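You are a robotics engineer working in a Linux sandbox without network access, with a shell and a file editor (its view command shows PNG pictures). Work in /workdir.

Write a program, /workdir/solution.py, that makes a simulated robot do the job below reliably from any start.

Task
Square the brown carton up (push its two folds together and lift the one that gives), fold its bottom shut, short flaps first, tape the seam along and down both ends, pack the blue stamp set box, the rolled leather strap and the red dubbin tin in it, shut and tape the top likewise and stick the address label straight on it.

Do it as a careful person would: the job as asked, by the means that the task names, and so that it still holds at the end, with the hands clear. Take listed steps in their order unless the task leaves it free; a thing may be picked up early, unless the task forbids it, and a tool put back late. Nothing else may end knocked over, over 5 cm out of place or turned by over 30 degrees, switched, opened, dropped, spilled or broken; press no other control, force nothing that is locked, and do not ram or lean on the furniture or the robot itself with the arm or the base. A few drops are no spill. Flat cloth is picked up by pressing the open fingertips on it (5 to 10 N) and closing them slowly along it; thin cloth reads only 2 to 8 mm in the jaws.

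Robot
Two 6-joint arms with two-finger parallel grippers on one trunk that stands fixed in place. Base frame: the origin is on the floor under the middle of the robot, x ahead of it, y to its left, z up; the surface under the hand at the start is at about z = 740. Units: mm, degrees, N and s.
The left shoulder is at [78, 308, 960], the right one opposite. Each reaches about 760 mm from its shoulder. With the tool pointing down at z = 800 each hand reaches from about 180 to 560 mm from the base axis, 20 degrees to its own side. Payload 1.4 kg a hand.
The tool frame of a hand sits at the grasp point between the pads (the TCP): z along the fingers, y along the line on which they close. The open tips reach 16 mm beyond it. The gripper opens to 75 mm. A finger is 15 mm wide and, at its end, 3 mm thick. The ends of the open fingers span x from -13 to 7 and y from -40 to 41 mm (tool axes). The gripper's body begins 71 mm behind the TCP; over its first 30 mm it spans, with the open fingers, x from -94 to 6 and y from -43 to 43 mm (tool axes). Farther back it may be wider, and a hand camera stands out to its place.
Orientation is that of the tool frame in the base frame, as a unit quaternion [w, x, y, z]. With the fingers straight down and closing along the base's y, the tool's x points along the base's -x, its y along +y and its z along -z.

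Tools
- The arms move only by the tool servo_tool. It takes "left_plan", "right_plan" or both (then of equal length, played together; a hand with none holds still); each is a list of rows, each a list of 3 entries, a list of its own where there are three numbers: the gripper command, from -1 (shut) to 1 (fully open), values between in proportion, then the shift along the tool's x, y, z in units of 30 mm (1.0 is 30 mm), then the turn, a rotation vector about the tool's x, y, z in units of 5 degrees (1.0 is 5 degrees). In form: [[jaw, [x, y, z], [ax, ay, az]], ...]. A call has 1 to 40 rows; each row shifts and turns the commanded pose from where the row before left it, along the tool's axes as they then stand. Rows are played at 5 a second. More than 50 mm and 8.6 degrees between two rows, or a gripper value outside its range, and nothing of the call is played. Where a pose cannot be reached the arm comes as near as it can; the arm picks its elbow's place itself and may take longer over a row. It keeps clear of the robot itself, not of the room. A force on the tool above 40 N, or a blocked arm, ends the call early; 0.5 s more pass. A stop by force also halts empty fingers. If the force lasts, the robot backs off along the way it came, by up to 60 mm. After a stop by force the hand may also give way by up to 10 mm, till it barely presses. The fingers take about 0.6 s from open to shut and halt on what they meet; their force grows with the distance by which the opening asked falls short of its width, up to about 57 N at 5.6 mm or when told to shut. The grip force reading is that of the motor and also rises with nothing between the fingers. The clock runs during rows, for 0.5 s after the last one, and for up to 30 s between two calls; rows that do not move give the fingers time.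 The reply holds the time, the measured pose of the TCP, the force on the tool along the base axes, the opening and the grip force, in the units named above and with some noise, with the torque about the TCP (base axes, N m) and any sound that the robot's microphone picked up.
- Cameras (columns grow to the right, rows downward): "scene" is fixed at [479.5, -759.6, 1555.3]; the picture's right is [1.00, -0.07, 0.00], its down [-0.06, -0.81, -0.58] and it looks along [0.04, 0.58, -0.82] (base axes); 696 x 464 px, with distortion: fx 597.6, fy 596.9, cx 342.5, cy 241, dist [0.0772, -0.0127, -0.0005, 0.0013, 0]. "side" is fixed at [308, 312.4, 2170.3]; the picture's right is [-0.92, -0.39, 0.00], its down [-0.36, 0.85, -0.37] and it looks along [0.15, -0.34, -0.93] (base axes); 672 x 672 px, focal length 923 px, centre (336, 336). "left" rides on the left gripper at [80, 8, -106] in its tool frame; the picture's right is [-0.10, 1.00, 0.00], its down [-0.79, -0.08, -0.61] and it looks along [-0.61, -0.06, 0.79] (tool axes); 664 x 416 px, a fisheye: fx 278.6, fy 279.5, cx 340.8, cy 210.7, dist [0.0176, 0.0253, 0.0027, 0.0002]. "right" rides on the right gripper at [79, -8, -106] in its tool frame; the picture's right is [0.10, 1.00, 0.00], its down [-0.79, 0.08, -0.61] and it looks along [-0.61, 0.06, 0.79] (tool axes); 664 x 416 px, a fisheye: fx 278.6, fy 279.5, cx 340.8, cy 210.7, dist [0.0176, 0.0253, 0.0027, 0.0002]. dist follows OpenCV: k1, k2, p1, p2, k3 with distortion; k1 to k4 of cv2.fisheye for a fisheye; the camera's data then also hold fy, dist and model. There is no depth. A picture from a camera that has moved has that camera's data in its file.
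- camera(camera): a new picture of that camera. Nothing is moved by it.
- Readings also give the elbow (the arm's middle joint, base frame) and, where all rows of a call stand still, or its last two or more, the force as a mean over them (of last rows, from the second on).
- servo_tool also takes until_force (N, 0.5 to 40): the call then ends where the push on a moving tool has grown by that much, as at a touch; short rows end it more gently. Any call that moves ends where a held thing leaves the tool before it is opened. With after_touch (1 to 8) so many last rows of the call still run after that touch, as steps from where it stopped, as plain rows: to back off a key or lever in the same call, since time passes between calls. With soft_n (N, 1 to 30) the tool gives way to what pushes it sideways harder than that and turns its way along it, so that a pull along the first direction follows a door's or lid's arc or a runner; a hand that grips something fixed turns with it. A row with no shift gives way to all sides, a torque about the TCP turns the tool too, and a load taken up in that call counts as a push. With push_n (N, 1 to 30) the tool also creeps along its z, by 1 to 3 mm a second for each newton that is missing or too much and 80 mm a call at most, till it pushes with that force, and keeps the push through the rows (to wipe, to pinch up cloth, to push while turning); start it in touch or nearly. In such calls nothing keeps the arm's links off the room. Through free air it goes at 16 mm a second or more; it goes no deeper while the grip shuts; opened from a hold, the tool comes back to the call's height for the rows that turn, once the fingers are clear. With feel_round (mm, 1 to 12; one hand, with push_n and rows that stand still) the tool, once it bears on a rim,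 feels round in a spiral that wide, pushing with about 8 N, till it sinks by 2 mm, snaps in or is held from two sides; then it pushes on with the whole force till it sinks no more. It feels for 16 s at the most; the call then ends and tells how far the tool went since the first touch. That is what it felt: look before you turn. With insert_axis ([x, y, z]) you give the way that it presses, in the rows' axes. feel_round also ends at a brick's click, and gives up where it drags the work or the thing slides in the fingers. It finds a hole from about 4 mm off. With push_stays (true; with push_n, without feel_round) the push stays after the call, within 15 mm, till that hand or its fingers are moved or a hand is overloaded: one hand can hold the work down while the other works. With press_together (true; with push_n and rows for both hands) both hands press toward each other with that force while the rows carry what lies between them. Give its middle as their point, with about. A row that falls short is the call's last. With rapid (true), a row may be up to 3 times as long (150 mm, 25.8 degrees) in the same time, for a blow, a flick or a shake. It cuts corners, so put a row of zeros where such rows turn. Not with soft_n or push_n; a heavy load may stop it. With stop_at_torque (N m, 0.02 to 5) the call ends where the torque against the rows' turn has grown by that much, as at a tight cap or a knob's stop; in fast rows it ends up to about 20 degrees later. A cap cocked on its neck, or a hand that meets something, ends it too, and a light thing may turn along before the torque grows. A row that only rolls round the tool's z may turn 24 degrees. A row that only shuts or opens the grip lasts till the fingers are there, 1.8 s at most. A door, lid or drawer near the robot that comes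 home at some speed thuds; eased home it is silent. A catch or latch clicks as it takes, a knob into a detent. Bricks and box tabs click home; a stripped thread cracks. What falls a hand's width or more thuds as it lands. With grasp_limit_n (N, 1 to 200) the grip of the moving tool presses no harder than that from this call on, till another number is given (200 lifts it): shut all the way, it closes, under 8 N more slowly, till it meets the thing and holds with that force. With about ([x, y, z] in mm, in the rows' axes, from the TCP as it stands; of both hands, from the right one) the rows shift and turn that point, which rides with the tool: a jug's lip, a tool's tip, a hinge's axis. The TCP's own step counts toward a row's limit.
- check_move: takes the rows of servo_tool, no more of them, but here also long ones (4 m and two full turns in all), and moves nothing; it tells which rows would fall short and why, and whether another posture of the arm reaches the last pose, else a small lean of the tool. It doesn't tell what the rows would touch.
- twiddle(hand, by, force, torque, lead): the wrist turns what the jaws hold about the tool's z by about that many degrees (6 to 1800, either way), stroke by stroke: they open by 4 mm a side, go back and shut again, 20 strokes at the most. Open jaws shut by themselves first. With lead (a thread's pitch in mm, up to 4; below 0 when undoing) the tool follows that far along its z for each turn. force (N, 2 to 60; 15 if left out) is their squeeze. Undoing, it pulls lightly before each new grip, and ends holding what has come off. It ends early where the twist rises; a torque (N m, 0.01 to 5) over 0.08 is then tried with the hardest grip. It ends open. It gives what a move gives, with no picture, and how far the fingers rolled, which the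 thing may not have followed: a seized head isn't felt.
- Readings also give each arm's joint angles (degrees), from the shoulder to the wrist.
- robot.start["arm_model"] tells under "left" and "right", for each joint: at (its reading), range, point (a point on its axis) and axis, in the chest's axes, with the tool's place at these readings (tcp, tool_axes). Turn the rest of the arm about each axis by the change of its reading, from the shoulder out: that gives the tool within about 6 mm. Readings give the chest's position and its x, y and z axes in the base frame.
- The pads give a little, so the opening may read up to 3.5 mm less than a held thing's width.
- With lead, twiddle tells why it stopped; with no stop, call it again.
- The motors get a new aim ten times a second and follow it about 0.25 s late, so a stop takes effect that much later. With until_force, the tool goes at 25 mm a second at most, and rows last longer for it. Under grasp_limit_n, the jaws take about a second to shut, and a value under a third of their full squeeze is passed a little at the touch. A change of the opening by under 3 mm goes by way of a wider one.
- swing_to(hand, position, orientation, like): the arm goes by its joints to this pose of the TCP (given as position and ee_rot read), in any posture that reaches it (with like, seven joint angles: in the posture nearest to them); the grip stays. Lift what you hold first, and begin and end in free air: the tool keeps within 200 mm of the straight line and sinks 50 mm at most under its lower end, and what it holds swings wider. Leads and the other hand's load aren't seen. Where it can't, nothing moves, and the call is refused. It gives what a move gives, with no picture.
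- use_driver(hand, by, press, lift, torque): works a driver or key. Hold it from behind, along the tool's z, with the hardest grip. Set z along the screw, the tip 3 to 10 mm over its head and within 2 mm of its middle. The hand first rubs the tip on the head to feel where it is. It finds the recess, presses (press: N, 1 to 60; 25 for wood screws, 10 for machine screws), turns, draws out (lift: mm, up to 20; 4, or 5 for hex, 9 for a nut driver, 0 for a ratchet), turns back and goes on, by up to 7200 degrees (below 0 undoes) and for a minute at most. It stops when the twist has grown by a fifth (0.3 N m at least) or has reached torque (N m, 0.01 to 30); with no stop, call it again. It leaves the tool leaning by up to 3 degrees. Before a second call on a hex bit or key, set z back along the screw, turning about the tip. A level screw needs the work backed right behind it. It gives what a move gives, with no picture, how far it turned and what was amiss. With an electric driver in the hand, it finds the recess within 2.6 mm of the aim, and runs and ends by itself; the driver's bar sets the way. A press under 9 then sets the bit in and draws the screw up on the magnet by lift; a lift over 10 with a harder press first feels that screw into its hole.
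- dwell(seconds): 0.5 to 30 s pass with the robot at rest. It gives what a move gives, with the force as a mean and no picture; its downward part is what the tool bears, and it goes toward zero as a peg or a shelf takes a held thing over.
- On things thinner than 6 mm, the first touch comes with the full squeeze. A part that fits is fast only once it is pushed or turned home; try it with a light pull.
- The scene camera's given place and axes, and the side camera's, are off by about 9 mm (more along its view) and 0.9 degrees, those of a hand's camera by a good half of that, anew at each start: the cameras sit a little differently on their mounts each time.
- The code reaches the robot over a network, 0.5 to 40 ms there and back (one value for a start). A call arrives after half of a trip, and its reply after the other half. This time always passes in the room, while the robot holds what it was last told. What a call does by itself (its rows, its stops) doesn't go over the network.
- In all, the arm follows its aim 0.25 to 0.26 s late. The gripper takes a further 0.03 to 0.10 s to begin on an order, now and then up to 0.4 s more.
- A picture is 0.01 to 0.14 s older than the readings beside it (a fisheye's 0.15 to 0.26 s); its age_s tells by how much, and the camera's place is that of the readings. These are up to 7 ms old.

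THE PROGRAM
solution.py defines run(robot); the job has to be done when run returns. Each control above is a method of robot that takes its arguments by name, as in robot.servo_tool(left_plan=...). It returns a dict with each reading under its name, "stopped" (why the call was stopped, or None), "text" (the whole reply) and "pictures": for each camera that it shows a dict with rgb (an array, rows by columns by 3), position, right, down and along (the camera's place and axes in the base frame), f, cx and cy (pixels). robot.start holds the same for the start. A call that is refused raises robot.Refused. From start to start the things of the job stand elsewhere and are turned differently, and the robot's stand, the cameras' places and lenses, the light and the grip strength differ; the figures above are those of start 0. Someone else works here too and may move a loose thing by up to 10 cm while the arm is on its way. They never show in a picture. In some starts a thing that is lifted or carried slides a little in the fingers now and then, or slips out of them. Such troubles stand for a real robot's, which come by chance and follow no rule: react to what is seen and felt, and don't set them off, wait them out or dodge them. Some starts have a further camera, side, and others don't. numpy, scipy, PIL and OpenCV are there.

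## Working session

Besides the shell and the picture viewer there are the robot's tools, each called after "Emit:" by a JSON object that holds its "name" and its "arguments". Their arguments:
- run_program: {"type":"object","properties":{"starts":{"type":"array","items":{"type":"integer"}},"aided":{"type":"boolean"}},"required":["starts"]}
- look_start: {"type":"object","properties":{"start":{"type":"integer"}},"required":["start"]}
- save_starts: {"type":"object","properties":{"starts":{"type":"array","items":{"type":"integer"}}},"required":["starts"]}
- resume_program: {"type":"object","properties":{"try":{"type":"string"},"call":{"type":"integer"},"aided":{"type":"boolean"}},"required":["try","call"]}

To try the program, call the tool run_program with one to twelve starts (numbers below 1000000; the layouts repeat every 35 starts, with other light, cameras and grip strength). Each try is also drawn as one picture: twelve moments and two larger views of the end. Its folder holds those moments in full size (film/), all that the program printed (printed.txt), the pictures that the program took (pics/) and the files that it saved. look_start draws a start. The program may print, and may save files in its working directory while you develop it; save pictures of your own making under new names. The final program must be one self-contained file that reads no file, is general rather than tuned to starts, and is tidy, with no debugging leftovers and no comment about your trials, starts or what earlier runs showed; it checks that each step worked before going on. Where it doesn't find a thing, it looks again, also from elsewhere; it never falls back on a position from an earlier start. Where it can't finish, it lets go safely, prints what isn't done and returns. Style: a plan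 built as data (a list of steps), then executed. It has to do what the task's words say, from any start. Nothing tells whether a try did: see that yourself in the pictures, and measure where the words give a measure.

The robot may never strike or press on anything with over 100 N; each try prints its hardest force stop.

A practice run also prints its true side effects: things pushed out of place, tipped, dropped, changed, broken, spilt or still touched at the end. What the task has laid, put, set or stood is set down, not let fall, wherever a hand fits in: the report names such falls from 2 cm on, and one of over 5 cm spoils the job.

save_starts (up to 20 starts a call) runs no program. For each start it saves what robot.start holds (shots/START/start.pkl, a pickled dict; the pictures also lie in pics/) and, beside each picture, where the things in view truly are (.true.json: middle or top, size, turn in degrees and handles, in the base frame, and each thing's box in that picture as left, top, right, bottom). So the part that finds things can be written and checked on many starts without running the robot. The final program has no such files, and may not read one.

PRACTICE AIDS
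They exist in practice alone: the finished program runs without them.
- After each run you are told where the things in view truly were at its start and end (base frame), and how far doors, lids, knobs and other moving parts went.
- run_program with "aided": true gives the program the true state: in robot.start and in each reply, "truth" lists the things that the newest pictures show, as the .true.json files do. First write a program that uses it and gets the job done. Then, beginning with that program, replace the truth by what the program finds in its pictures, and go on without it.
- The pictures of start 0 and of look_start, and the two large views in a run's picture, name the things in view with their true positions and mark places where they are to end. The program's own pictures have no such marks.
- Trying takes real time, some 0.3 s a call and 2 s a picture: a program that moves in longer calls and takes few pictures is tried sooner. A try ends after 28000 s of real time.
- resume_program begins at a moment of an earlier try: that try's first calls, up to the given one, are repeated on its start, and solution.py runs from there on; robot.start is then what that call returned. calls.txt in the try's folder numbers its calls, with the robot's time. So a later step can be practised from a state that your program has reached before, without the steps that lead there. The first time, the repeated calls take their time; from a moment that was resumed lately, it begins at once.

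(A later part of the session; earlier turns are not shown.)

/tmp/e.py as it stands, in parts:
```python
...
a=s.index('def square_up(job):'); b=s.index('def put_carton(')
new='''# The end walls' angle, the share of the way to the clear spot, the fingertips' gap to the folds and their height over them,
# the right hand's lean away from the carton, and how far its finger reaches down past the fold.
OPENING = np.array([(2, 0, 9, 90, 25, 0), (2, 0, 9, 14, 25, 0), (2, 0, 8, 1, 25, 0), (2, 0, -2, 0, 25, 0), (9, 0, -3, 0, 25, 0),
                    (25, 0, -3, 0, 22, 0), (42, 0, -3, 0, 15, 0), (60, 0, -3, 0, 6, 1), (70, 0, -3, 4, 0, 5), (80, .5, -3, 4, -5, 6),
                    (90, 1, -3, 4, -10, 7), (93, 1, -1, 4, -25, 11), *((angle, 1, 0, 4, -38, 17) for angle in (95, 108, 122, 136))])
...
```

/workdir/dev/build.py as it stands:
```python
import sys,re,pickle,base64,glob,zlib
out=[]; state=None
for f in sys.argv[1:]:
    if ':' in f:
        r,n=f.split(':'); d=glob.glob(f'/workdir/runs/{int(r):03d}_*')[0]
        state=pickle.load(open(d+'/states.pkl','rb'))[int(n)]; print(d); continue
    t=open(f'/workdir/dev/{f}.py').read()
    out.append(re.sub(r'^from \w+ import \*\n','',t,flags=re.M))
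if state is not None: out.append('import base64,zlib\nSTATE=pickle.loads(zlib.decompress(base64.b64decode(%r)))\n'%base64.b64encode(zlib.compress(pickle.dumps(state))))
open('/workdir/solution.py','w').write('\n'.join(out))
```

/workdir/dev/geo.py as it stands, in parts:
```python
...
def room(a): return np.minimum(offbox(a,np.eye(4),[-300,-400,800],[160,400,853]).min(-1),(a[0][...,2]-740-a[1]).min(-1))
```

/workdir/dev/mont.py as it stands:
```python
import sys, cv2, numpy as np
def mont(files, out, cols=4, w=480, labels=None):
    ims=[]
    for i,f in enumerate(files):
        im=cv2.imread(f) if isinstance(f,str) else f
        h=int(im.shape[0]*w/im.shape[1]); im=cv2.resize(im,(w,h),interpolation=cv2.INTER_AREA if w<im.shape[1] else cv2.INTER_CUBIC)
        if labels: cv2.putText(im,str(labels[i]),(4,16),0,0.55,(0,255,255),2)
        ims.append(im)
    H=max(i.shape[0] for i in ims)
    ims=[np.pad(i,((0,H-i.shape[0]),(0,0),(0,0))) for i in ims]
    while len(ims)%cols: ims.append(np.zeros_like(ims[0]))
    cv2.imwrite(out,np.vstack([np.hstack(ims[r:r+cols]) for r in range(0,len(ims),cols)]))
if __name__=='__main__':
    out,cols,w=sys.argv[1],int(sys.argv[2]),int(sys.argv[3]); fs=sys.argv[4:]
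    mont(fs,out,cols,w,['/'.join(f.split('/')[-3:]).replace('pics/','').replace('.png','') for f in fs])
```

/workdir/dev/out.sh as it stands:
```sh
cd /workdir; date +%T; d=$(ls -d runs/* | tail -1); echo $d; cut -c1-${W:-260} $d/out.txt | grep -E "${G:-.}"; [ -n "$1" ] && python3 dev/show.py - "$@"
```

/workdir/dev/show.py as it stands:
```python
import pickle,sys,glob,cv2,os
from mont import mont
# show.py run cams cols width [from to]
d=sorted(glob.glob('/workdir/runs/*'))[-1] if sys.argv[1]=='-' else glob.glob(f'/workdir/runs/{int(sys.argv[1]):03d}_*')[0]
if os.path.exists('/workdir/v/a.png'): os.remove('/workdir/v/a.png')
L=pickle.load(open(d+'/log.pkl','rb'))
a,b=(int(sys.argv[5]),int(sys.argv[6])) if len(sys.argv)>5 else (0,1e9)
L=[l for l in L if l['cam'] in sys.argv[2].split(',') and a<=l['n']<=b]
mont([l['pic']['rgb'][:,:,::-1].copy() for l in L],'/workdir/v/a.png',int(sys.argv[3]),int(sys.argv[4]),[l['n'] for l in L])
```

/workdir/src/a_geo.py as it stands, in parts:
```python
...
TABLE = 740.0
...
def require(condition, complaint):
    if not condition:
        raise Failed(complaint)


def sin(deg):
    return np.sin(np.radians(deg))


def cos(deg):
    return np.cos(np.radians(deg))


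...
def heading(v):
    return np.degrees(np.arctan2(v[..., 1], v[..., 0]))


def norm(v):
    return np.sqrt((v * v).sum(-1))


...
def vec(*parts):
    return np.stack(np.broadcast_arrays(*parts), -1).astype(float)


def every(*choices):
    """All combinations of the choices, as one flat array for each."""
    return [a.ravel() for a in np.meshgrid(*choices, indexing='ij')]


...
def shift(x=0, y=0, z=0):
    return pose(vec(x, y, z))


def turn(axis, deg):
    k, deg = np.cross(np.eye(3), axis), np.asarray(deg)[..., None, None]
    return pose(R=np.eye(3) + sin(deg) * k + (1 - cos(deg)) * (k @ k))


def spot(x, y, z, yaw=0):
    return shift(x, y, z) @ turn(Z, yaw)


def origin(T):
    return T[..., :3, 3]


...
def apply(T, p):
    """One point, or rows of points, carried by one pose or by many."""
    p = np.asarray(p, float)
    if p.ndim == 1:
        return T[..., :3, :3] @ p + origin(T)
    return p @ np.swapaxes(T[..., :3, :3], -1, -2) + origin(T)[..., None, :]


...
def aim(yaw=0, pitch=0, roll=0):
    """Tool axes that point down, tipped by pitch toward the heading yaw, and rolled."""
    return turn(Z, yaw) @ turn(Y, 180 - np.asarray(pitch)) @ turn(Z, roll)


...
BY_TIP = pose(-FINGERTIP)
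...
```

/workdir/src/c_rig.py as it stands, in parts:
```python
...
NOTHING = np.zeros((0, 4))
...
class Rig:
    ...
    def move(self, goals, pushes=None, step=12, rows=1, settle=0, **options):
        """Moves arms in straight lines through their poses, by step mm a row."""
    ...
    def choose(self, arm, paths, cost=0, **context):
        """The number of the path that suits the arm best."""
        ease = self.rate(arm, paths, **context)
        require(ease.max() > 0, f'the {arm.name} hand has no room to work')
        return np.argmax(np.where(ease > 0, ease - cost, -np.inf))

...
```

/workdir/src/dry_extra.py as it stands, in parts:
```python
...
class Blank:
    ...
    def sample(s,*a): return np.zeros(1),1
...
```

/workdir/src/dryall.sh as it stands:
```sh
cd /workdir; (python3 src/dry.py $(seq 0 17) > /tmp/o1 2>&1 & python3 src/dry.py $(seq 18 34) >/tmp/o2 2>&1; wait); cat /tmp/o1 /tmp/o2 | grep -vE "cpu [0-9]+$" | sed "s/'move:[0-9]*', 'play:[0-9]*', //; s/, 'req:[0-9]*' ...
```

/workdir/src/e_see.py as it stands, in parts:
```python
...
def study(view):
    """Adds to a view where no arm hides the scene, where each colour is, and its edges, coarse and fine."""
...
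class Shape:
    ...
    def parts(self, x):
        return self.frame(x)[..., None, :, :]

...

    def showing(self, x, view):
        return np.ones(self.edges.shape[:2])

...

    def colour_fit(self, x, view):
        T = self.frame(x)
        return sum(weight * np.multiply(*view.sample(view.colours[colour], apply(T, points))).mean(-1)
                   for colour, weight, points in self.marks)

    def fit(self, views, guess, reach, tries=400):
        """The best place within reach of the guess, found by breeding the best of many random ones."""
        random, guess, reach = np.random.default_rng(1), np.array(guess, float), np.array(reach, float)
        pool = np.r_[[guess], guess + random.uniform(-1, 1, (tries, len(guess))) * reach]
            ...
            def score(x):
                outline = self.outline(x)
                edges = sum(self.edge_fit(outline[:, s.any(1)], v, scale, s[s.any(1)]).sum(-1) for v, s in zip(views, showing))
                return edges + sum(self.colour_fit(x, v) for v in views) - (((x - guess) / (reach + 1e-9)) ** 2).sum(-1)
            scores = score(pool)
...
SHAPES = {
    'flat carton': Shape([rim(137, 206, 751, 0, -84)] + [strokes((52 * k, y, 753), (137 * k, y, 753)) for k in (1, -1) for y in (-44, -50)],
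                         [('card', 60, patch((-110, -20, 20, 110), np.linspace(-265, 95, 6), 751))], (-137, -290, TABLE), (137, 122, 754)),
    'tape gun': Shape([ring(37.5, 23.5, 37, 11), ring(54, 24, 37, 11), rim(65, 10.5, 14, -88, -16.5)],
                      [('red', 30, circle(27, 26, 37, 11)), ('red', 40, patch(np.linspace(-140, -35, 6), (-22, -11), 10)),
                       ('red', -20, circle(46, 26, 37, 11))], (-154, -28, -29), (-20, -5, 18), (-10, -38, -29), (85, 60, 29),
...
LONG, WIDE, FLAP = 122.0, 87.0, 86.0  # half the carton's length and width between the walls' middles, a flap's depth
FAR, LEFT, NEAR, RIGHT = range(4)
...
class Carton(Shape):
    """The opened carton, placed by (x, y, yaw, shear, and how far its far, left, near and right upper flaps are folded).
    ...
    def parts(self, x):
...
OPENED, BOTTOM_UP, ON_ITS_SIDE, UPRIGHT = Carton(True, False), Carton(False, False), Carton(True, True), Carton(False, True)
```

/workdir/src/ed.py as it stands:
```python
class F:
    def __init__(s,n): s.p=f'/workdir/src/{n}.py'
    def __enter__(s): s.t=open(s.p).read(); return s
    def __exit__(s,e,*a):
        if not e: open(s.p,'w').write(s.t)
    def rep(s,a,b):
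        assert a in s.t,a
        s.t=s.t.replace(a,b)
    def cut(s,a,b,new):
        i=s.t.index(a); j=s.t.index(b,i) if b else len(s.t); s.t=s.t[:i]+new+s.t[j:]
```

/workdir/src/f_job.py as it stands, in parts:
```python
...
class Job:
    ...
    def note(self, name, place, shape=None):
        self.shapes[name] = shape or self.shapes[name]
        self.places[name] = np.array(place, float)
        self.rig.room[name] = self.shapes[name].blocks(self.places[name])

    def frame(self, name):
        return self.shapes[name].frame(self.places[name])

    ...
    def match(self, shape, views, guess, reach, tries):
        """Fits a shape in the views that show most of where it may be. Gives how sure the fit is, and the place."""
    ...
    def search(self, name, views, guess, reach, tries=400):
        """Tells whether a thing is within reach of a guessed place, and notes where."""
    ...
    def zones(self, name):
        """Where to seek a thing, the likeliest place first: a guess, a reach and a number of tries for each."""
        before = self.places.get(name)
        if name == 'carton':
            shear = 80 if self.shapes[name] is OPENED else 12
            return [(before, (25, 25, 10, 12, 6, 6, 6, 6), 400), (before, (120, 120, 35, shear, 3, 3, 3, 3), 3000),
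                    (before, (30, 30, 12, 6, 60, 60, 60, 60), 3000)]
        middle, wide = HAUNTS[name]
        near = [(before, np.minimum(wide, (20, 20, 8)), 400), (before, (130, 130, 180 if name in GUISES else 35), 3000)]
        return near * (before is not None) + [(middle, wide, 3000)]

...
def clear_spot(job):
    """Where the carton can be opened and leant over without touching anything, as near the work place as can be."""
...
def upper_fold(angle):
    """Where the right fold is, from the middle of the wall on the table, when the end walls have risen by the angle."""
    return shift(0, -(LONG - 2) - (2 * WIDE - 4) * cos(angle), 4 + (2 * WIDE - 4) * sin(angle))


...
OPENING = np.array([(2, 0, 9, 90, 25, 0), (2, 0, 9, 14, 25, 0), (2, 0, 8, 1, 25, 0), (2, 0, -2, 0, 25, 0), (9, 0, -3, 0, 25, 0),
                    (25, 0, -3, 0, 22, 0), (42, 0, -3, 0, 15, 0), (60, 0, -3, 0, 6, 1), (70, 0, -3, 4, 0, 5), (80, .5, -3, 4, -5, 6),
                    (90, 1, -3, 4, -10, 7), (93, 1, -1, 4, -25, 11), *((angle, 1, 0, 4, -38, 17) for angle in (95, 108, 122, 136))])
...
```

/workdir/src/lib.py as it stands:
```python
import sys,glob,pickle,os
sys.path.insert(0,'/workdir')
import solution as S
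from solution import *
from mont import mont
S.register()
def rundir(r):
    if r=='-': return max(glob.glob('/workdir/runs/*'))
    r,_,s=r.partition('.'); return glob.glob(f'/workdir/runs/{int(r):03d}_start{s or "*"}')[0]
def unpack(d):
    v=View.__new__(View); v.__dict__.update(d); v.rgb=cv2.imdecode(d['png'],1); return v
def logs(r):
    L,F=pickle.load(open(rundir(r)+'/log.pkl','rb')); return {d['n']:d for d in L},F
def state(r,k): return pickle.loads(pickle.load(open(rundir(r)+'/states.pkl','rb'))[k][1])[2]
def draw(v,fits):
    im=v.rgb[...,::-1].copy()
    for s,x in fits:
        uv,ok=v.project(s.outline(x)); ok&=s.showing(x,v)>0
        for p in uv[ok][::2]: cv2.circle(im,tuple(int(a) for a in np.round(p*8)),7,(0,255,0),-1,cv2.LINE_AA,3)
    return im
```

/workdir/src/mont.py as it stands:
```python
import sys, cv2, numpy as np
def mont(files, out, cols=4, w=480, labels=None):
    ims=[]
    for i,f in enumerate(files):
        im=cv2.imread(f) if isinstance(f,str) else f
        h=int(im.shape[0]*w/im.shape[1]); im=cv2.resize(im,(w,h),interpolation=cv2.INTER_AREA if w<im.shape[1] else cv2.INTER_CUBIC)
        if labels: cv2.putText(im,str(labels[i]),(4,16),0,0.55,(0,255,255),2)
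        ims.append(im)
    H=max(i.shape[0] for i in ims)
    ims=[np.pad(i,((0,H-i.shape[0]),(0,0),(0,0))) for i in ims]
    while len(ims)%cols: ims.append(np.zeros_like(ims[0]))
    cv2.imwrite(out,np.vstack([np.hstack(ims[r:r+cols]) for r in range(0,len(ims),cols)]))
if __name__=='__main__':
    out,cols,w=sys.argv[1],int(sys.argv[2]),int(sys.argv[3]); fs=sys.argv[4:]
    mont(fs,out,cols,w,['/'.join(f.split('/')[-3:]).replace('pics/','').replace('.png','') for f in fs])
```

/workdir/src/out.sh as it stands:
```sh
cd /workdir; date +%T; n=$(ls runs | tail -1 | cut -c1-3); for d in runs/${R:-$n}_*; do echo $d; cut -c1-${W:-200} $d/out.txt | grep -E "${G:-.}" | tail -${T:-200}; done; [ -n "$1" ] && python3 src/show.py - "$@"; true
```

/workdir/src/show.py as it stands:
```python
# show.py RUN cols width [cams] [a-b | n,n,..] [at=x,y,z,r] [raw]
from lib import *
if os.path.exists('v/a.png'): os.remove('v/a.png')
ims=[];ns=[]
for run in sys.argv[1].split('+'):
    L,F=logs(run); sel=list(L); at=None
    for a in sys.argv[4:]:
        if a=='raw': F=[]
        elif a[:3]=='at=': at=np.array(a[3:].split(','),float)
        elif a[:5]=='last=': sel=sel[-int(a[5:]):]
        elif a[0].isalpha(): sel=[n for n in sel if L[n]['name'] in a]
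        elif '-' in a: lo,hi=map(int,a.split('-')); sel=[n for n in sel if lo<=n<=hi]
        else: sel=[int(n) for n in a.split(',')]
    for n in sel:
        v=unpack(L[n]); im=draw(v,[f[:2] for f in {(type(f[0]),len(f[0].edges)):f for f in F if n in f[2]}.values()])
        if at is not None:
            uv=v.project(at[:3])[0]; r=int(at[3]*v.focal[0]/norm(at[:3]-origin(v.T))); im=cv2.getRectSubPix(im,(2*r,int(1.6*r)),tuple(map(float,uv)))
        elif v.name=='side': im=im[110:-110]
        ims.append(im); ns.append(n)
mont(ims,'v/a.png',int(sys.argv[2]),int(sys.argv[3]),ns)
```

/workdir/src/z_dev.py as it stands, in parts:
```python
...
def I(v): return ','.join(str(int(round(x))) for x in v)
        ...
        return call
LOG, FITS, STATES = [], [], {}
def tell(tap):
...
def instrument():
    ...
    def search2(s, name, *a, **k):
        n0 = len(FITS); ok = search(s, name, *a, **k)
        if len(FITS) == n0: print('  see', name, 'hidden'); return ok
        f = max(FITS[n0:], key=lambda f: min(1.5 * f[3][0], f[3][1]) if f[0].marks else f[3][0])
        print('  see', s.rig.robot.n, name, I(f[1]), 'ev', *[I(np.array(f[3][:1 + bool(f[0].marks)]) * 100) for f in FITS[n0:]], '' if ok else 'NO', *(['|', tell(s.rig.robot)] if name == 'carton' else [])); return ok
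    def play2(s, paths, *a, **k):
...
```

```bash
cd /workdir/src && python3 - <<'EOF'
from ed import F
with F('f_job') as f:
    f.rep("shift(0, LONG - 2 + gap, 4 + lift - (depth > 0) * lift / 2)","shift(0, LONG - 2 + gap, 4 + lift)")
    f.rep("(70, 0, -3, 4, 0, 5), (80, .5, -3, 4, -5, 6),","(70, 0, -3, 2, 0, 2), (80, .5, -3, 2, -5, 3),")
    f.rep("(90, 1, -3, 4, -10, 7), (93, 1, -1, 4, -25, 11), *((angle, 1, 0, 4, -38, 17)","(90, 1, -3, 2, -10, 4), (93, 1, -2, 2, -25, 9), *((angle, 1, 0, 3, -38, 17)")
EOF
cd ..; sed -i 's/grep -vE "cpu \[0-9\]+\$"/grep -vE "cpu [0-9]+$|spy"/' src/dryall.sh; python3 src/build.py; N=2 python3 src/dry.py 2 2 2 v | grep -E "best|choose|ok|FAIL" | cut -c1-220; N=9 python3 src/dry.py 19 v | tail -8 | cut -c1-220;  grep -v spy /tmp/o2 | cut -c1-150
```

```text
    choose opening_paths left 0 of 100 ease 14
    choose opening_paths right 28 of 100 ease 1
    choose opening_paths left 0 of 100 ease 14
    choose opening_paths right 28 of 100 ease 1
2 ok 78 s cpu 1 0:slack(2, 'r', 1056) 1:slack(2, 'r', 521)
    choose opening_paths left 0 of 100 ease 14
    choose opening_paths right 28 of 100 ease 1
    choose opening_paths left 0 of 100 ease 14
    choose opening_paths right 28 of 100 ease 1
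2 ok 78 s cpu 1 0:slack(2, 'r', 1056)
    choose opening_paths left 0 of 100 ease 14
    choose opening_paths right 28 of 100 ease 1
    choose opening_paths left 0 of 100 ease 14
    choose opening_paths right 28 of 100 ease 1
2 ok 78 s cpu 1 0:slack(2, 'r', 1056)
    choose way_in left 0 of 4 ease 1
    choose way_in left 0 of 4 ease 1
    choose hand_over left 18 of 122 ease 16
    choose way_in right 3 of 6 ease 8
    choose way_in right 3 of 6 ease 8
    choose stow right 0 of 96 ease 5
8 pack the stamp set box 374 {'slack': (4, 'l', 1505), 'arms': (96, 'r', 521), 'room': (33, 'l', 1501)}
19 ok 374 s cpu 8 1:room(5, 'l', 1133) 7:room(1, 'r', 1215)
18 ok 637 s cpu 13 1:room(7, 'l', 1139) 7:room(2, 'r', 1215)
19 FAIL 8 Failed('the left hand has no room to work') ['pack:1572', 'hand_over:1550', 'pick:1498', 'approach:1038', '<lambda>:1498', 'way_in:1497', 'c
20 ok 644 s cpu 11
21 ok 636 s cpu 11
22 ok 635 s cpu 13 7:room(2, 'r', 1215)
23 ok 675 s cpu 13
24 ok 658 s cpu 14
25 ok 723 s cpu 17 7:room(1, 'r', 1215)
26 ok 698 s cpu 15 7:room(2, 'r', 1215)
27 ok 660 s cpu 12 1:room(3, 'l', 1139)
28 ok 614 s cpu 13 11:room(6, 'l', 1336)
29 ok 642 s cpu 11 5:arms(5, 'r', 521) 7:room(2, 'r', 1215)
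30 ok 617 s cpu 13
31 ok 603 s cpu 14
32 ok 615 s cpu 12 1:room(-3, 'l', 1139)
33 ok 639 s cpu 12
34 ok 616 s cpu 13
```

```bash
cd /workdir/src && python3 - <<'EOF'
from ed import F
with F('f_job') as f:
    f.rep("(2, 0, 9, 90, 25, 0)","(2, 0, 9, 60, 25, 0)")
with F('c_rig') as f:
    f.rep("require(ease.max() > 0, f","require(ease.max() > -3, f")
    f.rep("np.where(ease > 0, ease - cost, -np.inf)","np.where(ease >= min(ease.max(), 2), ease - cost, -np.inf)")
EOF
cd ..; python3 src/build.py; N=9 python3 src/dry.py 2 19 19 | cut -c1-220; python3 src/build.py from=57.12:6 retry=1
```

```text
2 ok 373 s cpu 9 0:slack(2, 'r', 1056)
19 ok 368 s cpu 7 1:room(5, 'l', 1133) 7:room(7, 'l', 1215)
19 ok 365 s cpu 7 1:room(5, 'l', 1133) 5:arms(6, 'r', 521) 7:room(7, 'l', 1215) 8:slack(1, 'l', 521)
resume 057_start12 296
```

```bash
cd /workdir; python3 src/build.py retry=1 trace=1-1
```

```text
(no output)
```

Emit:
{"name": "run_program", "arguments": {"starts": [12,2], "aided": true}}

```text
start 12: the program ran to its end; ended at 344 s after 237 calls; force stops 0; side effects: none; picture: runs/059_start12/film.png
truly, at the start (base frame, mm): brown carton middle [434.0, -118.0, 742.0], turned -106.0 degrees; blue stamp set box middle [415.0, 169.0, 762.0], turned -93.0 degrees; brown carton inside top [391.0, -106.0, 828.0], turned -106.0 degrees; rolled leather strap middle [330.0, 217.0, 760.0], turned -93.0 degrees; red dubbin tin middle [325.0, 131.0, 764.0], turned -93.0 degrees; address label middle [559.0, 151.0, 815.0], turned -128.0 degrees; brown carton left bottom flap middle [357.0, -60.0, 749.0], turned to 0.0 degrees (shut 90.0, open 0.0); brown carton front bottom flap middle [344.0, -92.0, 742.0], turned to 0.0 degrees (shut 90.0,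 open 0.0); brown carton back bottom flap middle [298.0, -256.0, 752.0], turned to 0.0 degrees (shut 90.0, open 0.0); brown carton left wall middle [444.0, -84.0, 749.0], turned to 2.0 degrees (shut 90.0, open 0.0); brown carton back wall middle [389.0, -281.0, 752.0], turned to 178.0 degrees (shut 90.0, open 0.0); brown carton left top flap middle [530.0, -108.0, 749.0], turned to 0.0 degrees (shut 90.0, open 0.0); brown carton front top flap middle [525.0, -143.0, 742.0], turned to 0.0 degrees (shut 90.0, open 0.0); prize tray middle [370.0, 172.0, 746.0], turned -93.0 degrees; brown carton back top flap middle [479.0, -306.0, 752.0], turned to 0.0 degrees (shut 90.0, open 0.0); label feeder middle [580.0, 135.0, 777.0], turned -128.0 degrees
truly, at the end (base frame, mm): brown carton middle [414.0, -293.0, 876.0], turned -54.0 degrees; blue stamp set box middle [415.0, 169.0, 762.0], turned -93.0 degrees; brown carton inside top [484.0, -243.0, 921.0], turned -54.0 degrees; rolled leather strap middle [330.0, 217.0, 760.0], turned -93.0 degrees; red dubbin tin middle [325.0, 131.0, 764.0], turned -93.0 degrees; address label middle [559.0, 151.0, 815.0], turned -128.0 degrees; brown carton front bottom flap middle [449.0, -268.0, 927.0], turned to 90.2 degrees (shut 90.0, open 0.0); brown carton left wall middle [415.0, -146.0, 876.0], turned to 87.7 degrees (shut 90.0, open 0.0); brown carton left bottom flap middle [439.0, -182.0, 923.0], turned to 90.0 degrees (shut 90.0, open 0.0); brown carton right bottom flap middle [533.0, -309.0, 923.0], turned to 90.0 degrees (shut 90.0, open 0.0); brown carton back bottom flap middle [523.0, -223.0, 927.0], turned to 90.2 degrees (shut 90.0, open 0.0); brown carton right wall middle [557.0, -345.0, 876.0], turned to 87.7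 degrees (shut 90.0, open 0.0); brown carton left top flap middle [415.0, -146.0, 787.0], turned to -0.0 degrees (shut 90.0, open 0.0); brown carton back wall middle [559.0, -198.0, 876.0], turned to 92.3 degrees (shut 90.0, open 0.0); brown carton front top flap middle [414.0, -293.0, 783.0], turned to 1.2 degrees (shut 90.0, open 0.0); brown carton right top flap middle [557.0, -345.0, 787.0], turned to -0.0 degrees (shut 90.0, open 0.0)
truly, parts that move: brown carton left bottom flap turns from 90 (shut) to 0 (open) degrees: 0 at the start, 0 to 93.7 on the way, 90 at the end; brown carton front bottom flap turns from 90 (shut) to 0 (open) degrees: 0 at the start, 0 to 90.3 on the way, 90.2 at the end; brown carton back bottom flap turns from 90 (shut) to 0 (open) degrees: 0 at the start, 0 to 90.3 on the way, 90.2 at the end; brown carton left wall turns from 90 (shut) to 0 (open) degrees: 2 at the start, 2 to 135 on the way, 87.7 at the end; brown carton back wall turns from 90 (shut) to 0 (open) degrees: 178 at the start, 45 to 178 on the way, 92.3 at the end; brown carton left top flap turns from 90 (shut) to 0 (open) degrees: 0 at the start, 0 to 0 on the way, -0 at the end; brown carton front top flap turns from 90 (shut) to 0 (open) degrees: 0 at the start, -0.1 to 5.3 on the way, 1.2 at the end; brown carton back top flap turns from 90 (shut) to 0 (open) degrees: 0 at the start, -1.9 to 3.8 on the way, 0.8 at the end

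start 2: the program ran to its end; ended at 407 s after 326 calls; force stops 1, the hardest at 40 N; side effects: none; picture: runs/059_start2/film.png
truly, at the start (base frame, mm): brown carton middle [387.0, -133.0, 742.0], turned -70.0 degrees; blue stamp set box middle [369.0, 128.0, 762.0], turned -89.0 degrees; brown carton inside top [345.0, -148.0, 828.0], turned -70.0 degrees; rolled leather strap middle [280.0, 169.0, 760.0], turned -89.0 degrees; red dubbin tin middle [282.0, 83.0, 764.0], turned -89.0 degrees; address label middle [488.0, 91.0, 815.0], turned -84.0 degrees; brown carton left bottom flap middle [290.0, -130.0, 749.0], turned to 0.0 degrees (shut 90.0, open 0.0); brown carton front bottom flap middle [298.0, -165.0, 742.0], turned to 0.0 degrees (shut 90.0, open 0.0); brown carton left wall middle [375.0, -100.0, 749.0], turned to 2.0 degrees (shut 90.0, open 0.0); brown carton back bottom flap middle [356.0, -324.0, 752.0], turned to 0.0 degrees (shut 90.0, open 0.0); brown carton left top flap middle [459.0, -69.0, 749.0], turned to 0.0 degrees (shut 90.0, open 0.0); brown carton back wall middle [444.0, -292.0, 752.0], turned to 178.0 degrees (shut 90.0, open 0.0); brown carton front top flap middle [475.0, -101.0, 742.0], turned to 0.0 degrees (shut 90.0, open 0.0); brown carton right bottom flap middle [372.0, -356.0, 745.0], turned to -0.0 degrees (shut 90.0, open 0.0); brown carton right wall middle [456.0, -326.0, 745.0], turned to 2.0 degrees (shut 90.0, open 0.0); brown carton back top flap middle [533.0, -261.0, 752.0], turned to 0.0 degrees (shut 90.0, open 0.0)
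truly, at the end (base frame, mm): brown carton middle [401.0, -159.0, 742.0], turned -70.0 degrees; blue stamp set box middle [369.0, 128.0, 762.0], turned -89.0 degrees; brown carton inside top [359.0, -175.0, 828.0], turned -70.0 degrees; rolled leather strap middle [280.0, 169.0, 760.0], turned -89.0 degrees; red dubbin tin middle [282.0, 83.0, 764.0], turned -89.0 degrees; address label middle [488.0, 91.0, 815.0], turned -84.0 degrees; brown carton back bottom flap middle [371.0, -348.0, 780.0], turned to 0.0 degrees (shut 90.0, open 0.0); brown carton right bottom flap middle [387.0, -381.0, 759.0], turned to 0.1 degrees (shut 90.0, open 0.0); red tape gun middle [419.0, -509.0, 769.0], turned -5.0 degrees; brown carton back wall middle [459.0, -315.0, 780.0], turned to 168.5 degrees (shut 90.0, open 0.0); brown carton right wall middle [472.0, -350.0, 759.0], turned to 11.5 degrees (shut 90.0, open 0.0); brown carton front bottom flap middle [313.0, -192.0, 742.0], turned to 0.0 degrees (shut 90.0, open 0.0); prize tray middle [323.0, 127.0, 746.0], turned -89.0 degrees; brown carton back top flap middle [547.0, -283.0, 780.0], turned to 0.0 degrees (shut 90.0, open 0.0); brown carton left bottom flap middle [304.0, -155.0, 763.0], turned to 0.0 degrees (shut 90.0, open 0.0); brown carton right top flap middle [556.0, -319.0, 759.0], turned to 0.0 degrees (shut 90.0, open 0.0)
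truly, parts that move: brown carton left bottom flap turns from 90 (shut) to 0 (open) degrees: 0 at the start, 0 to 0 on the way, 0 at the end; brown carton front bottom flap turns from 90 (shut) to 0 (open) degrees: 0 at the start, 0 to 0 on the way, 0 at the end; brown carton left wall turns from 90 (shut) to 0 (open) degrees: 2 at the start, 2 to 60.6 on the way, 11.5 at the end; brown carton back bottom flap turns from 90 (shut) to 0 (open) degrees: 0 at the start, 0 to 0 on the way, 0 at the end; brown carton left top flap turns from 90 (shut) to 0 (open) degrees: 0 at the start, 0 to 0 on the way, -0 at the end; brown carton back wall turns from 90 (shut) to 0 (open) degrees: 178 at the start, 119.5 to 178 on the way, 168.5 at the end; brown carton front top flap turns from 90 (shut) to 0 (open) degrees: 0 at the start, 0 to 0.1 on the way, 0.1 at the end; brown carton right bottom flap turns from 90 (shut) to 0 (open) degrees: -0 at the start, -0 to 0.1 on the way, 0.1 at the end
```

```bash
cd /workdir; W=130 T=150 sh src/out.sh
```

```text
00:19:28
runs/059_start12
  see 48 flat carton 439,-122,-16 ev 66,69 
  see 48 tape gun 513,-475,-28 ev 73,93 
  see 48 label 568,148,-37 ev 97,98 
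  see 48 tray 378,172,-4 ev 79,76 
  see 48 stamp set box 425,168,-4 ev 84,93 
  see 48 dubbin tin 333,130,0 ev 84,84 
  see 48 leather strap 339,217,0 ev 98,95 
DONE 0 find the things call 49 t=79
  see 56 flat carton 440,-117,-16 ev 40,65 
    57 push_fold l e-2,4,-2,0,1,1 F-1,1,1 w0/38 r e-5,7,-1,1,1,0 F0,0,1 w18/0
    59 push_fold l e3,0,0,0,0,0 F-1,0,2 w0/39 r e2,-2,0,0,-1,0 F-3,-1,4 w18/0
    61 go l e-5,-2,-1,0,0,-1 F-4,7,8 w0/38 r e0,-10,0,-2,0,0 F-13,-9,20 w18/1
    62 go l e-4,-2,-2,0,0,0 F0,20,13 w0/38 r e-2,-4,-3,-2,1,0 F-5,-24,1 w15/0
    63 go l e-4,-2,-1,0,0,0 F3,18,12 w0/38 r e-1,-5,-1,-3,0,0 F-7,-23,1 w15/0
    64 go l e-3,-1,-1,0,0,0 F-1,7,9 w0/38 r e2,-5,3,-2,-1,0 F-2,-11,0 w17/0
    65 go l e-3,-1,-1,0,0,0 F-1,7,9 w0/38 r e14,2,11,0,-4,1 F-2,-7,4 w17/0
    66 go l e-3,-1,-1,0,0,0 F-7,10,12 w0/38 r e9,4,8,2,-3,1 F0,-3,0 w18/0
    67 go l e-3,-3,-2,-1,1,-1 F2,0,-2 w0/38 r e7,9,3,2,-2,2 F-2,0,6 w18/0
    68 lean_over r e8,9,3,1,-2,2 F-1,0,10 w17/0
    69 lean_over l e4,2,1,0,0,0 F1,-1,0 w0/38
    70 lean_over r e-4,-15,10,-6,0,-1 F-3,-7,16 w16/0
    72 lean_over r e2,1,3,0,-1,0 F1,1,3 w17/0
    73 lean_over r e-2,2,0,0,0,0 F-1,0,-2 w18/0
  see 80 carton 438,-202,3,6,-1,4,4,-1 ev 47  | 434,-212,742 y-86 t0
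DONE 1 square the carton up call 81 t=128
  see 86 tape gun 515,-477,-28 ev 87,97 
DONE 2 lay the tape gun ready call 95 t=147
  see 102 carton 439,-213,4,-1,0,2,-2,2 ev 72  | 434,-212,742 y-86 t0
  see 109 carton 439,-214,4,-2,-1,2,-1,3 ev 61  | 434,-212,742 y-86 t0
  see 126 carton 474,-241,27,-3,1,2,0,0 ev 71 19  | 393,-283,876 y-62 t90 lw=92
DONE 3 stand the carton bottom up call 127 t=188
  see 134 carton 474,-242,27,-2,1,2,0,0 ev 69  | 393,-283,876 y-62 t90 lw=92
  see 141 carton 473,-240,27,-3,1,3,0,-1 ev 67  | 393,-283,876 y-62 t90 lw=92
  see 170 carton 488,-247,33,0,22,90,90,90 ev 52  | 408,-289,876 y-56 t90 babf=21 ftf=3 lw=87
DONE 4 fold the bottom shut call 178 t=247
  see 184 carton 487,-245,34,2,92,92,92,93 ev 70  | 408,-289,876 y-56 t90 ftf=3 lw=87
  see 189 tape gun 405,-569,42 ev 88,97 
  held 197 [-1.2  0.6 -0.2  0.  -0.4  0. ]
    216 heard snap
  see 232 carton 491,-248,35,1,89,97,89,99 ev 74  | 414,-293,876 y-54 t90 lw=87
FAIL 232 TypeError("type numpy.bool doesn't define __round__ method") ['carry_out:1724', 'succeeds:1714', 'tape_seam:1441', 'bare_
runs/059_start2
  see 48 flat carton 387,-133,20 ev 72,76 
  see 48 tape gun 422,-506,-5 ev 79,89 
  see 48 label 487,94,6 ev 98,99 
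  see 48 tray 321,132,1 ev 68,75 
  see 48 stamp set box 369,130,2 ev 83,93 
  see 48 dubbin tin 281,86,0 ev 80,76 
  see 48 leather strap 278,171,0 ev 92,91 
DONE 0 find the things call 49 t=79
  see 56 flat carton 387,-134,20 ev 69,75 
    57 push_fold l e-4,5,-4,1,1,1 F0,0,1 w0/40 r e1,4,-1,0,0,1 F0,1,1 w30/0
    59 push_fold l e2,-3,2,0,-1,0 F-1,1,1 w0/40 r e2,-2,0,0,0,0 F0,1,0 w30/0
    61 go l e0,1,-1,0,0,0 F-4,8,9 w0/40 r e1,0,1,0,0,-1 F5,-7,7 w29/0
    62 go l e1,-1,0,0,0,0 F-6,14,9 w0/40 r e-8,19,8,4,2,-1 F6,-16,3 w31/7
    63 go l e13,-20,18,-5,-4,0 F0,1,2 w0/40 r e-47,71,29,18,15,-6 F1,0,-2 w30/0
    64 go l e1,-4,0,-1,0,0 F0,0,2 w0/40 r e-26,32,11,7,7,-3 F4,-2,0 w30/0
    65 go l e1,-3,-1,-1,0,0 F-1,0,1 w0/40 r e-16,25,2,7,4,-1 F3,-2,0 w30/0
    66 go l e0,-2,-1,0,0,1 F2,-2,-1 w0/40 r e-4,10,7,2,1,0 F-2,0,8 w30/0
    67 go l e1,1,-1,0,-1,0 F-1,0,-1 w0/40 r e0,4,-2,1,0,0 F0,0,0 w30/0
  see 74 flat carton 395,-153,19 ev 69,70 
  see 81 flat carton 395,-152,19 ev 72,72 
    82 push_fold l e0,1,-1,0,1,0 F0,0,2 w0/40 r e1,2,-1,0,0,-1 F1,0,1 w31/0
    84 push_fold l e-1,0,1,0,0,0 F0,1,2 w0/40 r e1,-1,0,0,0,0 F0,0,1 w31/0
    86 go l e1,1,-1,0,0,0 F-3,7,8 w0/40 r e0,2,1,0,0,0 F5,-7,5 w30/0
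    87 go l e1,1,-1,0,0,0 F-7,22,15 w0/40 r e1,1,-2,-1,0,1 F10,-23,2 w28/0
    88 go l e1,2,-1,0,0,0 F-10,24,17 w0/40 r e7,1,-1,0,-2,1 F8,-24,1 w28/0
    89 go l e1,1,-1,0,0,0 F-1,8,11 w0/40 r e3,2,4,1,-1,0 F-1,-6,0 w30/0
    90 go l e0,3,-2,1,0,0 F0,8,7 w0/40 r e-1,3,3,1,0,1 F4,-8,4 w30/0
    91 go l e0,3,-2,1,0,0 F-1,6,8 w0/40 r e1,1,3,0,0,0 F4,-5,5 w30/0
    92 go l e0,0,0,0,0,0 F3,-2,-1 w0/40 r e0,0,0,0,0,0 F2,0,-1 w30/0
Could not square the carton up: the move was stopped: stopped in row 8 (left hand): the force on the tool passed its limit at 40 N
    94 withdraw r e3,-1,1,0,-1,0 F-2,0,-1 w30/0
    97 withdraw l e-2,1,-1,1,0,0 F1,-2,-1 w0/40
  see 105 flat carton 402,-164,19 ev 24,74 NO
  see 105 flat carton 406,-162,20 ev 22,75 NO
  see 105 flat carton 407,-169,21 ev 22,73 NO
  see 112 flat carton 406,-160,20 ev 34,74 
  see 119 flat carton 398,-164,21 ev 24,82 NO
  see 119 flat carton 398,-164,21 ev 24,82 NO
  see 119 flat carton 401,-172,20 ev 28,84 NO
  see 126 flat carton 403,-162,21 ev 30,80 
  see 133 flat carton 404,-171,20 ev 22,80 NO
  see 133 flat carton 401,-172,20 ev 24,80 NO
  see 133 flat carton 401,-172,20 ev 24,80 NO
  see 140 flat carton 404,-161,21 ev 33,78 
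  see 147 flat carton 398,-163,21 ev 25,80 NO
  see 147 flat carton 401,-172,20 ev 24,86 NO
  see 147 flat carton 401,-172,20 ev 24,86 NO
  see 154 flat carton 404,-161,21 ev 32,78 
Could not square the carton up: the flat carton keeps moving.
    156 withdraw r e2,-1,-2,0,0,0 F-2,1,-2 w75/0
    159 withdraw l e0,-2,-1,0,0,1 F-2,4,-2 w75/0
  see 167 flat carton 398,-164,21 ev 27,82 NO
  see 167 flat carton 401,-172,20 ev 23,86 NO
  see 167 flat carton 401,-172,20 ev 23,86 NO
  see 174 flat carton 404,-161,21 ev 33,78 
  see 181 flat carton 400,-173,21 ev 23,86 NO
  see 181 flat carton 400,-173,21 ev 23,85 NO
  see 181 flat carton 400,-173,20 ev 23,85 NO
  see 188 flat carton 404,-161,21 ev 32,78 
  see 195 flat carton 402,-163,19 ev 27,83 NO
  see 195 flat carton 404,-171,20 ev 22,83 NO
  see 195 flat carton 404,-171,20 ev 22,83 NO
  see 202 flat carton 407,-160,20 ev 30,78 
  see 209 flat carton 398,-164,20 ev 25,81 NO
  see 209 flat carton 398,-164,20 ev 25,81 NO
  see 209 flat carton 398,-164,20 ev 25,82 NO
  see 216 flat carton 404,-162,21 ev 30,80 
Could not square the carton up: the flat carton keeps moving.
    218 withdraw r e-1,-1,0,0,0,0 F-2,0,0 w75/0
    221 withdraw l e0,-2,0,0,0,1 F-3,4,-3 w75/0
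  see 229 flat carton 402,-162,19 ev 26,84 NO
  see 229 flat carton 401,-172,21 ev 26,86 NO
  see 229 flat carton 401,-172,20 ev 26,86 NO
  see 236 flat carton 406,-160,20 ev 29,78 
  see 243 flat carton 404,-162,21 ev 26,82 NO
  see 243 flat carton 404,-161,21 ev 26,82 NO
  see 243 flat carton 407,-170,20 ev 22,83 NO
  see 250 flat carton 402,-162,20 ev 27,80 NO
  see 250 flat carton 403,-161,21 ev 30,80 
  see 257 flat carton 403,-162,21 ev 25,78 NO
  see 257 flat carton 401,-172,20 ev 27,86 NO
  see 257 flat carton 401,-172,20 ev 27,86 NO
  see 264 flat carton 406,-160,20 ev 32,78 
  see 271 flat carton 404,-162,21 ev 24,80 NO
  see 271 flat carton 401,-172,20 ev 27,82 NO
  see 271 flat carton 401,-172,20 ev 27,82 NO
  see 278 flat carton 404,-161,21 ev 28,80 
Could not square the carton up: the flat carton keeps moving.
    280 withdraw r e0,-1,-1,0,0,0 F-2,1,-3 w74/0
    283 withdraw l e1,-1,-1,0,1,1 F-2,2,-1 w75/0
  see 291 flat carton 398,-163,20 ev 26,83 NO
  see 291 flat carton 398,-163,20 ev 26,83 NO
  see 291 flat carton 406,-175,19 ev 19,89 NO
  see 298 flat carton 406,-160,20 ev 30,78 
  see 305 flat carton 398,-165,21 ev 23,81 NO
  see 305 flat carton 399,-165,20 ev 22,81 NO
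  see 305 flat carton 403,-162,21 ev 25,80 NO
  see 312 flat carton 403,-162,20 ev 30,79 
Could not square the carton up: the right hand has no room to work.
    314 withdraw r e1,-1,-1,0,0,0 F-2,1,0 w74/0
    317 withdraw l e-2,-2,-4,0,1,1 F-1,2,-1 w75/0
    320 withdraw l e-2,-2,2,0,1,-1 F-2,0,-2 w75/0
FAIL 321 Failed('gave up') ['require:23']
```

```bash
cd /workdir/src && python3 - <<'EOF'
from ed import F
with F('z_dev') as f: f.rep("str(int(round(x)))","str(int(round(float(x))))")
with F('e_see') as f:
    f.rep("middles = WIDE * across * [[1], [0], [-1], [0]] + LONG * Y * [[0], [1], [0], [-1]]","middles = (WIDE - 2) * across * [[1], [0], [-1], [0]] + (LONG - 2) * Y * [[0], [1], [0], [-1]]")
    f.rep("shift(z=WIDE * (cos(shear) - 1))","shift(z=(WIDE - 2) * (cos(shear) - 1))")
    f.rep("heading(across) * [0, 1, 0, 1])\n","heading(across) * [0, 1, 0, 1]) @ shift(2)\n")
with F('f_job') as f:
    f.cut("    start = job.places[name][:3].copy()","def push_folds","""    start = job.places[name][:3].copy()
    if name == 'carton':
        start[:2], ajar = origin(OPENED.parts(job.places[name])[NEAR])[:2], 90 - job.places[name][3]
        if ajar > 4.5:
            angle, lean, depth = np.maximum(angle, ajar), np.minimum(lean, 6), np.maximum(depth, 12)
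    x, y, yaw = (start + np.outer(share, clear_spot(job) - start)).T
    more, pitch, twist = (a[:, None] for a in every((0, -6, 7, -11), (12, 22, 32, 42, 50), (0, 15, 30, -15, -30)))
    cost = (np.abs(more) * 1.5 + pitch / 3 + np.maximum(twist / 4, -twist))[:, 0]
    hands = {job.left: (-1, shift(0, LONG - 2 + gap, 4 + lift + 6 * (OPENING[:, 0] > 65)), 37, 0, 4),
             job.right: (1, shift(0, -gap, height + lift) @ upper_fold(angle), lean, depth, 10 + height)}
    ways, openings = {}, {}
    for arm, (side, fold, lean, depth, level) in hands.items():
        axes = turn(X, side * (lean + more)) @ shift(0, -0.3 * depth, -depth) @ aim(-side * twist, pitch)
        ahead, higher, slope = side * axes[:, :1, 1, 0], axes[:, :1, 2, 0], np.abs(axes[:, :1, 2, 1])
        corner = np.clip(ahead * 100, -7.5, 7.5)  # of the fingertip's edge, the point that meets the fold first
        spans = np.clip((level - higher * corner - 7.5 * np.abs(higher)) / (slope + 1e-9), 6, 40 if np.min(depth) == 0 else 6)
        paths = spot(x, y, TABLE, yaw) @ fold @ axes @ shift(-corner, -side * spans / 2) @ BY_TIP
        best = rig.choose(arm, paths, cost, opening=spans[0, 0] - 6, touching=4, graze=8, ignore=[name], other=NOTHING)
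        ways[arm], openings[arm] = paths[best], spans[best, 0] - 6
    return ways, openings


""")
    f.rep("""    rig.move({arm: path[1] for arm, path in ways.items()}, step=25, settle=1, openings=openings)
""","""    if name == 'flat carton':
        del rig.room[name]
        job.note('carton', np.r_[apply(job.frame(name), -WIDE * Y)[:2], job.places[name][2], 88, np.zeros(4)], OPENED)
    rig.move({arm: path[1] for arm, path in ways.items()}, step=25, settle=1, openings=openings)
""")
    f.rep("""    del rig.room[name]
    job.note('carton', np.r_[clear_spot(job), np.zeros(5)], OPENED)
    job.guises['carton'] = [OPENED]
""","""    job.note('carton', np.r_[clear_spot(job), np.zeros(5)])
""")
    f.rep("self.guises = {name: [shape] for name, shape in SHAPES.items()}  # the ways in which each thing may be lying","self.guises = {name: [shape] for name, shape in dict(SHAPES, carton=OPENED).items()}  # how each thing may be lying")
EOF
cd ..; python3 src/build.py retry=1 trace=1-1; N=2 sh src/dryall.sh 8; cd src; cat > t2.py <<'EOF'
from lib import *
for run,ns in (('59.2',(56,74,81,105,112,119)),('59.12',(56,)),('57.3',(56,85,92,112,119)),('57.12',(76,96))):
    L,F=logs(run); job=state(run,1)
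    for n in ns:
        V=[study(unpack(L[k])) for k in range(n-3,n+1) if L[k]['name']!='side']
        t=L[n]['truth']; c=t['brown carton']; ang=[min(v['now'],180-v['now']) for k,v in t.items() if k.endswith(' wall') and 'now' in v][0]
        fl=job.places['flat carton']; g=np.r_[apply(job.frame('flat carton'),-WIDE*Y)[:2],fl[2],88,0,0,0,0]
        o=[]
        for off,reach,tr in ((0,(25,25,10,12,6,6,6,6),400),(60,(120,120,35,80,3,3,3,3),3000)):
            s,p=job.match(OPENED,V,g+np.r_[off,-off,np.zeros(6)],np.array(reach,float),tr)
            o.append(f"{s:.2f} {I(origin(OPENED.parts(p)[NEAR])[:2]-c['centre'][:2])} y{p[2]-c['yaw']-90:.0f} a{90-p[3]-ang:.1f}")
        print(run,n,ang,'|'.join(o))
EOF
python3 t2.py
```

```text
2 ok 78 s cpu 1 0:slack(2, r, 1056)
4 ok 76 s cpu 1 1:room(2, l, 1144)
14 ok 76 s cpu 1 1:room(6, l, 1135)
17 ok 75 s cpu 1 1:room(6, l, 1135)
27 ok 76 s cpu 1 1:room(3, l, 1144)
32 ok 74 s cpu 1 1:room(-3, l, 1144)
35
59.2 56 2.0 0.65 -1,0 y-0 a-0.8|0.28 -41,51 y-13 a10.5
59.2 74 2.0 0.69 -1,0 y-0 a-0.7|0.32 20,-32 y-0 a18.6
59.2 81 2.0 0.68 -1,-1 y-1 a-0.3|0.28 15,64 y-20 a11.9
59.2 105 11.5 0.49 -2,3 y0 a0.5|0.65 0,-2 y0 a-0.3
59.2 112 11.5 0.62 -2,5 y0 a0.2|0.65 -2,5 y0 a-0.3
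59.2 119 11.5 0.66 -2,3 y0 a0.6|0.48 7,0 y2 a-1.1
59.12 56 2.0 0.54 7,3 y0 a0.2|0.14 206,-128 y-15 a11.0
57.3 56 2.0 0.66 -3,-1 y-1 a-0.1|0.22 84,6 y-2 a27.0
57.3 85 36.69999999999999 0.09 102,-83 y-1 a-24.7|0.19 69,-227 y0 a-0.8
57.3 92 36.7 0.06 117,-59 y-4 a-24.1|0.12 252,-268 y1 a-5.1
57.3 112 2.0 0.05 98,-36 y-0 a-12.0|0.31 27,-176 y-0 a17.4
57.3 119 2.0 0.08 101,-51 y1 a-11.3|0.37 37,-239 y1 a-1.4
57.12 76 2.0 0.61 7,1 y-0 a-0.3|0.16 205,-143 y-15 a9.8
57.12 96 2.0 0.62 5,-6 y-1 a-0.2|0.20 133,-211 y-36 a81.2
```

```bash
cd /workdir/src && cat > t3.py <<'EOF'
from lib import *
import time
W=float(sys.argv[1]); TR=int(sys.argv[2]); rnd=np.random.default_rng(0)
PTS=vec(0,*every((-.7,0,.7),(-.45,.45)))
def cf(s,x,view):
    T=s.parts(x); P=(PTS*s.halves[:,None])@np.swapaxes(T[...,:3,:3],-1,-2)+origin(T)[...,None,:]
    return W*np.multiply(*view.sample(view.colours['card'],P.reshape(len(x),-1,3))).mean(-1)
Carton.colour_fit=cf
res=[]; t0=time.time()
for run in ('59.2','59.12','57.3','48.0','48.10'):
    L,F=logs(run); job=state(run,1); job.rig.room.pop('carton',None)
    fs=[f for f in F if len(f[1])==8 and f[3][0]>.45]
    if run=='59.2': fs=[(OPENED,np.r_[430,-241,20,78.5,0,0,0,0],[102,103,104,105],0),(OPENED,np.r_[424,-235,19,88,0,0,0,0],[71,72,73,74],0)]
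    elif run=='57.3': fs=fs[:3]
    else: fs=fs[::max(len(fs)//5,1)]
    o=[]
    for sh,x,ns,_ in fs:
        sh=[s for s in (OPENED,BOTTOM_UP,ON_ITS_SIDE,UPRIGHT) if (s.lying,s.shut)==(sh.lying,sh.shut)][0]
        V=[study(unpack(L[k])) for k in ns if L[k]['name']!='side']
        s0,x0=job.match(sh,V,x,np.array((25,25,10,12,6,6,6,6.)),400)
        ok=0
        for k in range(2):
            a=rnd.uniform(0,360); g=x+np.r_[85*cos(a),85*sin(a),rnd.uniform(-15,15),np.zeros(5)]; R=np.array((120,120,35,12,3,3,3,3.))
            if sh is OPENED and x[3]>20: g[3]=40; R[3]=50
            s,p=job.match(sh,V,g,R,TR); ok+=norm((p-x)[:4])<12 and s>.42
        o.append(f'{ok}({norm((x0-x)[:4]):.0f})'); res.append(ok)
    print(run,*o)
print(W,TR,sum(res),'of',2*len(res),round(time.time()-t0))
EOF
(python3 t3.py 0 3000 > /tmp/a & python3 t3.py 80 3000 > /tmp/b; wait); cat /tmp/a /tmp/b
```

```text
59.2 2(1) 0(1)
59.12 0(14) 2(0) 2(2) 2(1) 2(1) 2(3) 2(1) 2(2) 2(1)
57.3 2(2) 2(2) 2(1)
48.0 2(1) 2(1) 2(0) 2(0) 2(3) 2(0) 2(0)
48.10 2(1) 2(0) 2(5) 2(1) 2(1) 2(1) 2(1)
0.0 3000 52 of 56 119
59.2 2(7) 2(9)
59.12 0(14) 2(2) 2(3) 2(2) 2(1) 2(3) 2(3) 2(2) 2(1)
57.3 2(2) 2(2) 2(5)
48.0 2(0) 2(1) 2(0) 2(1) 2(2) 2(1) 2(1)
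48.10 2(2) 2(1) 2(4) 2(1) 2(1) 2(1) 2(1)
80.0 3000 54 of 56 119
```

```bash
cd /workdir/src && python3 - <<'EOF'
from ed import F
with F('e_see') as f:
    f.rep("return edges + sum(self.colour_fit(x, v) for v in views) - (((x","colour = sum(self.colour_fit(x, v) for v in views) if self.marks or tries > 400 else 0\n                return edges + colour - (((x")
    f.rep("""    def showing(self, x, view):
        \"\"\"Which""","""    def colour_fit(self, x, view):
        \"\"\"How well the panels cover plain card. Shadows mislead it, so it only guides a wide search.\"\"\"
        T = self.parts(x)
        points = vec(0, *every((-0.7, 0, 0.7), (-0.45, 0.45))) * self.halves[:, None] @ np.swapaxes(T[..., :3, :3], -1, -2)
        return 80 * np.multiply(*view.sample(view.colours['card'], (points + origin(T)[..., None, :]).reshape(len(x), -1, 3))).mean(-1)

    def showing(self, x, view):
        \"\"\"Which""")
with F('f_job') as f:
    f.cut("            shear = 80 if","        middle, wide =","""            zones = [(before, (25, 25, 10, 12, 6, 6, 6, 6), 400), (before, (120, 120, 35, 12, 3, 3, 3, 3), 3000)]
            if self.shapes[name] is OPENED:
                return zones + [(np.r_[before[:3], 45, np.zeros(4)], (120, 150, 35, 45, 0, 0, 0, 0), 3000)]
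            return zones + [(before, (30, 30, 12, 6, 60, 60, 60, 60), 3000)]
""")
with F('z_dev') as f:
    f.rep("print('  see', s.rig.robot.n, name,","if VERBOSE or not ok or f[3][0] < .45: print('  see', s.rig.robot.n, name,")
    f.rep("LOG, FITS, STATES = [], [], {}","LOG, FITS, STATES, VERBOSE = [], [], {}, 1")
EOF
cd ..; cat > src/sum.sh <<'EOF'
# short summary of the latest run: troubles, spies, last step
cd /workdir; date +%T; n=$(ls runs | tail -1 | cut -c1-3); for d in runs/${R:-$n}_*; do echo "== $d pushes $(grep -c 'push_fold' $d/out.txt) | $(grep DONE $d/out.txt | tail -1) |" $(grep -E 'spy|held' $d/out.txt | sed 's/  spy//; s/packed [0-9]* [0-9]*/p/; s/held [0-9]*//' | tr -s ' ' | tr '\n' ';'); grep -nE "Could|FAIL| NO|hidden|heard (thud|cr|cl)| row " $d/out.txt | cut -c1-${W:-150} | head -${T:-8}; done
EOF
python3 src/build.py retry=1 trace=1-1
```

```text
(no output)
```

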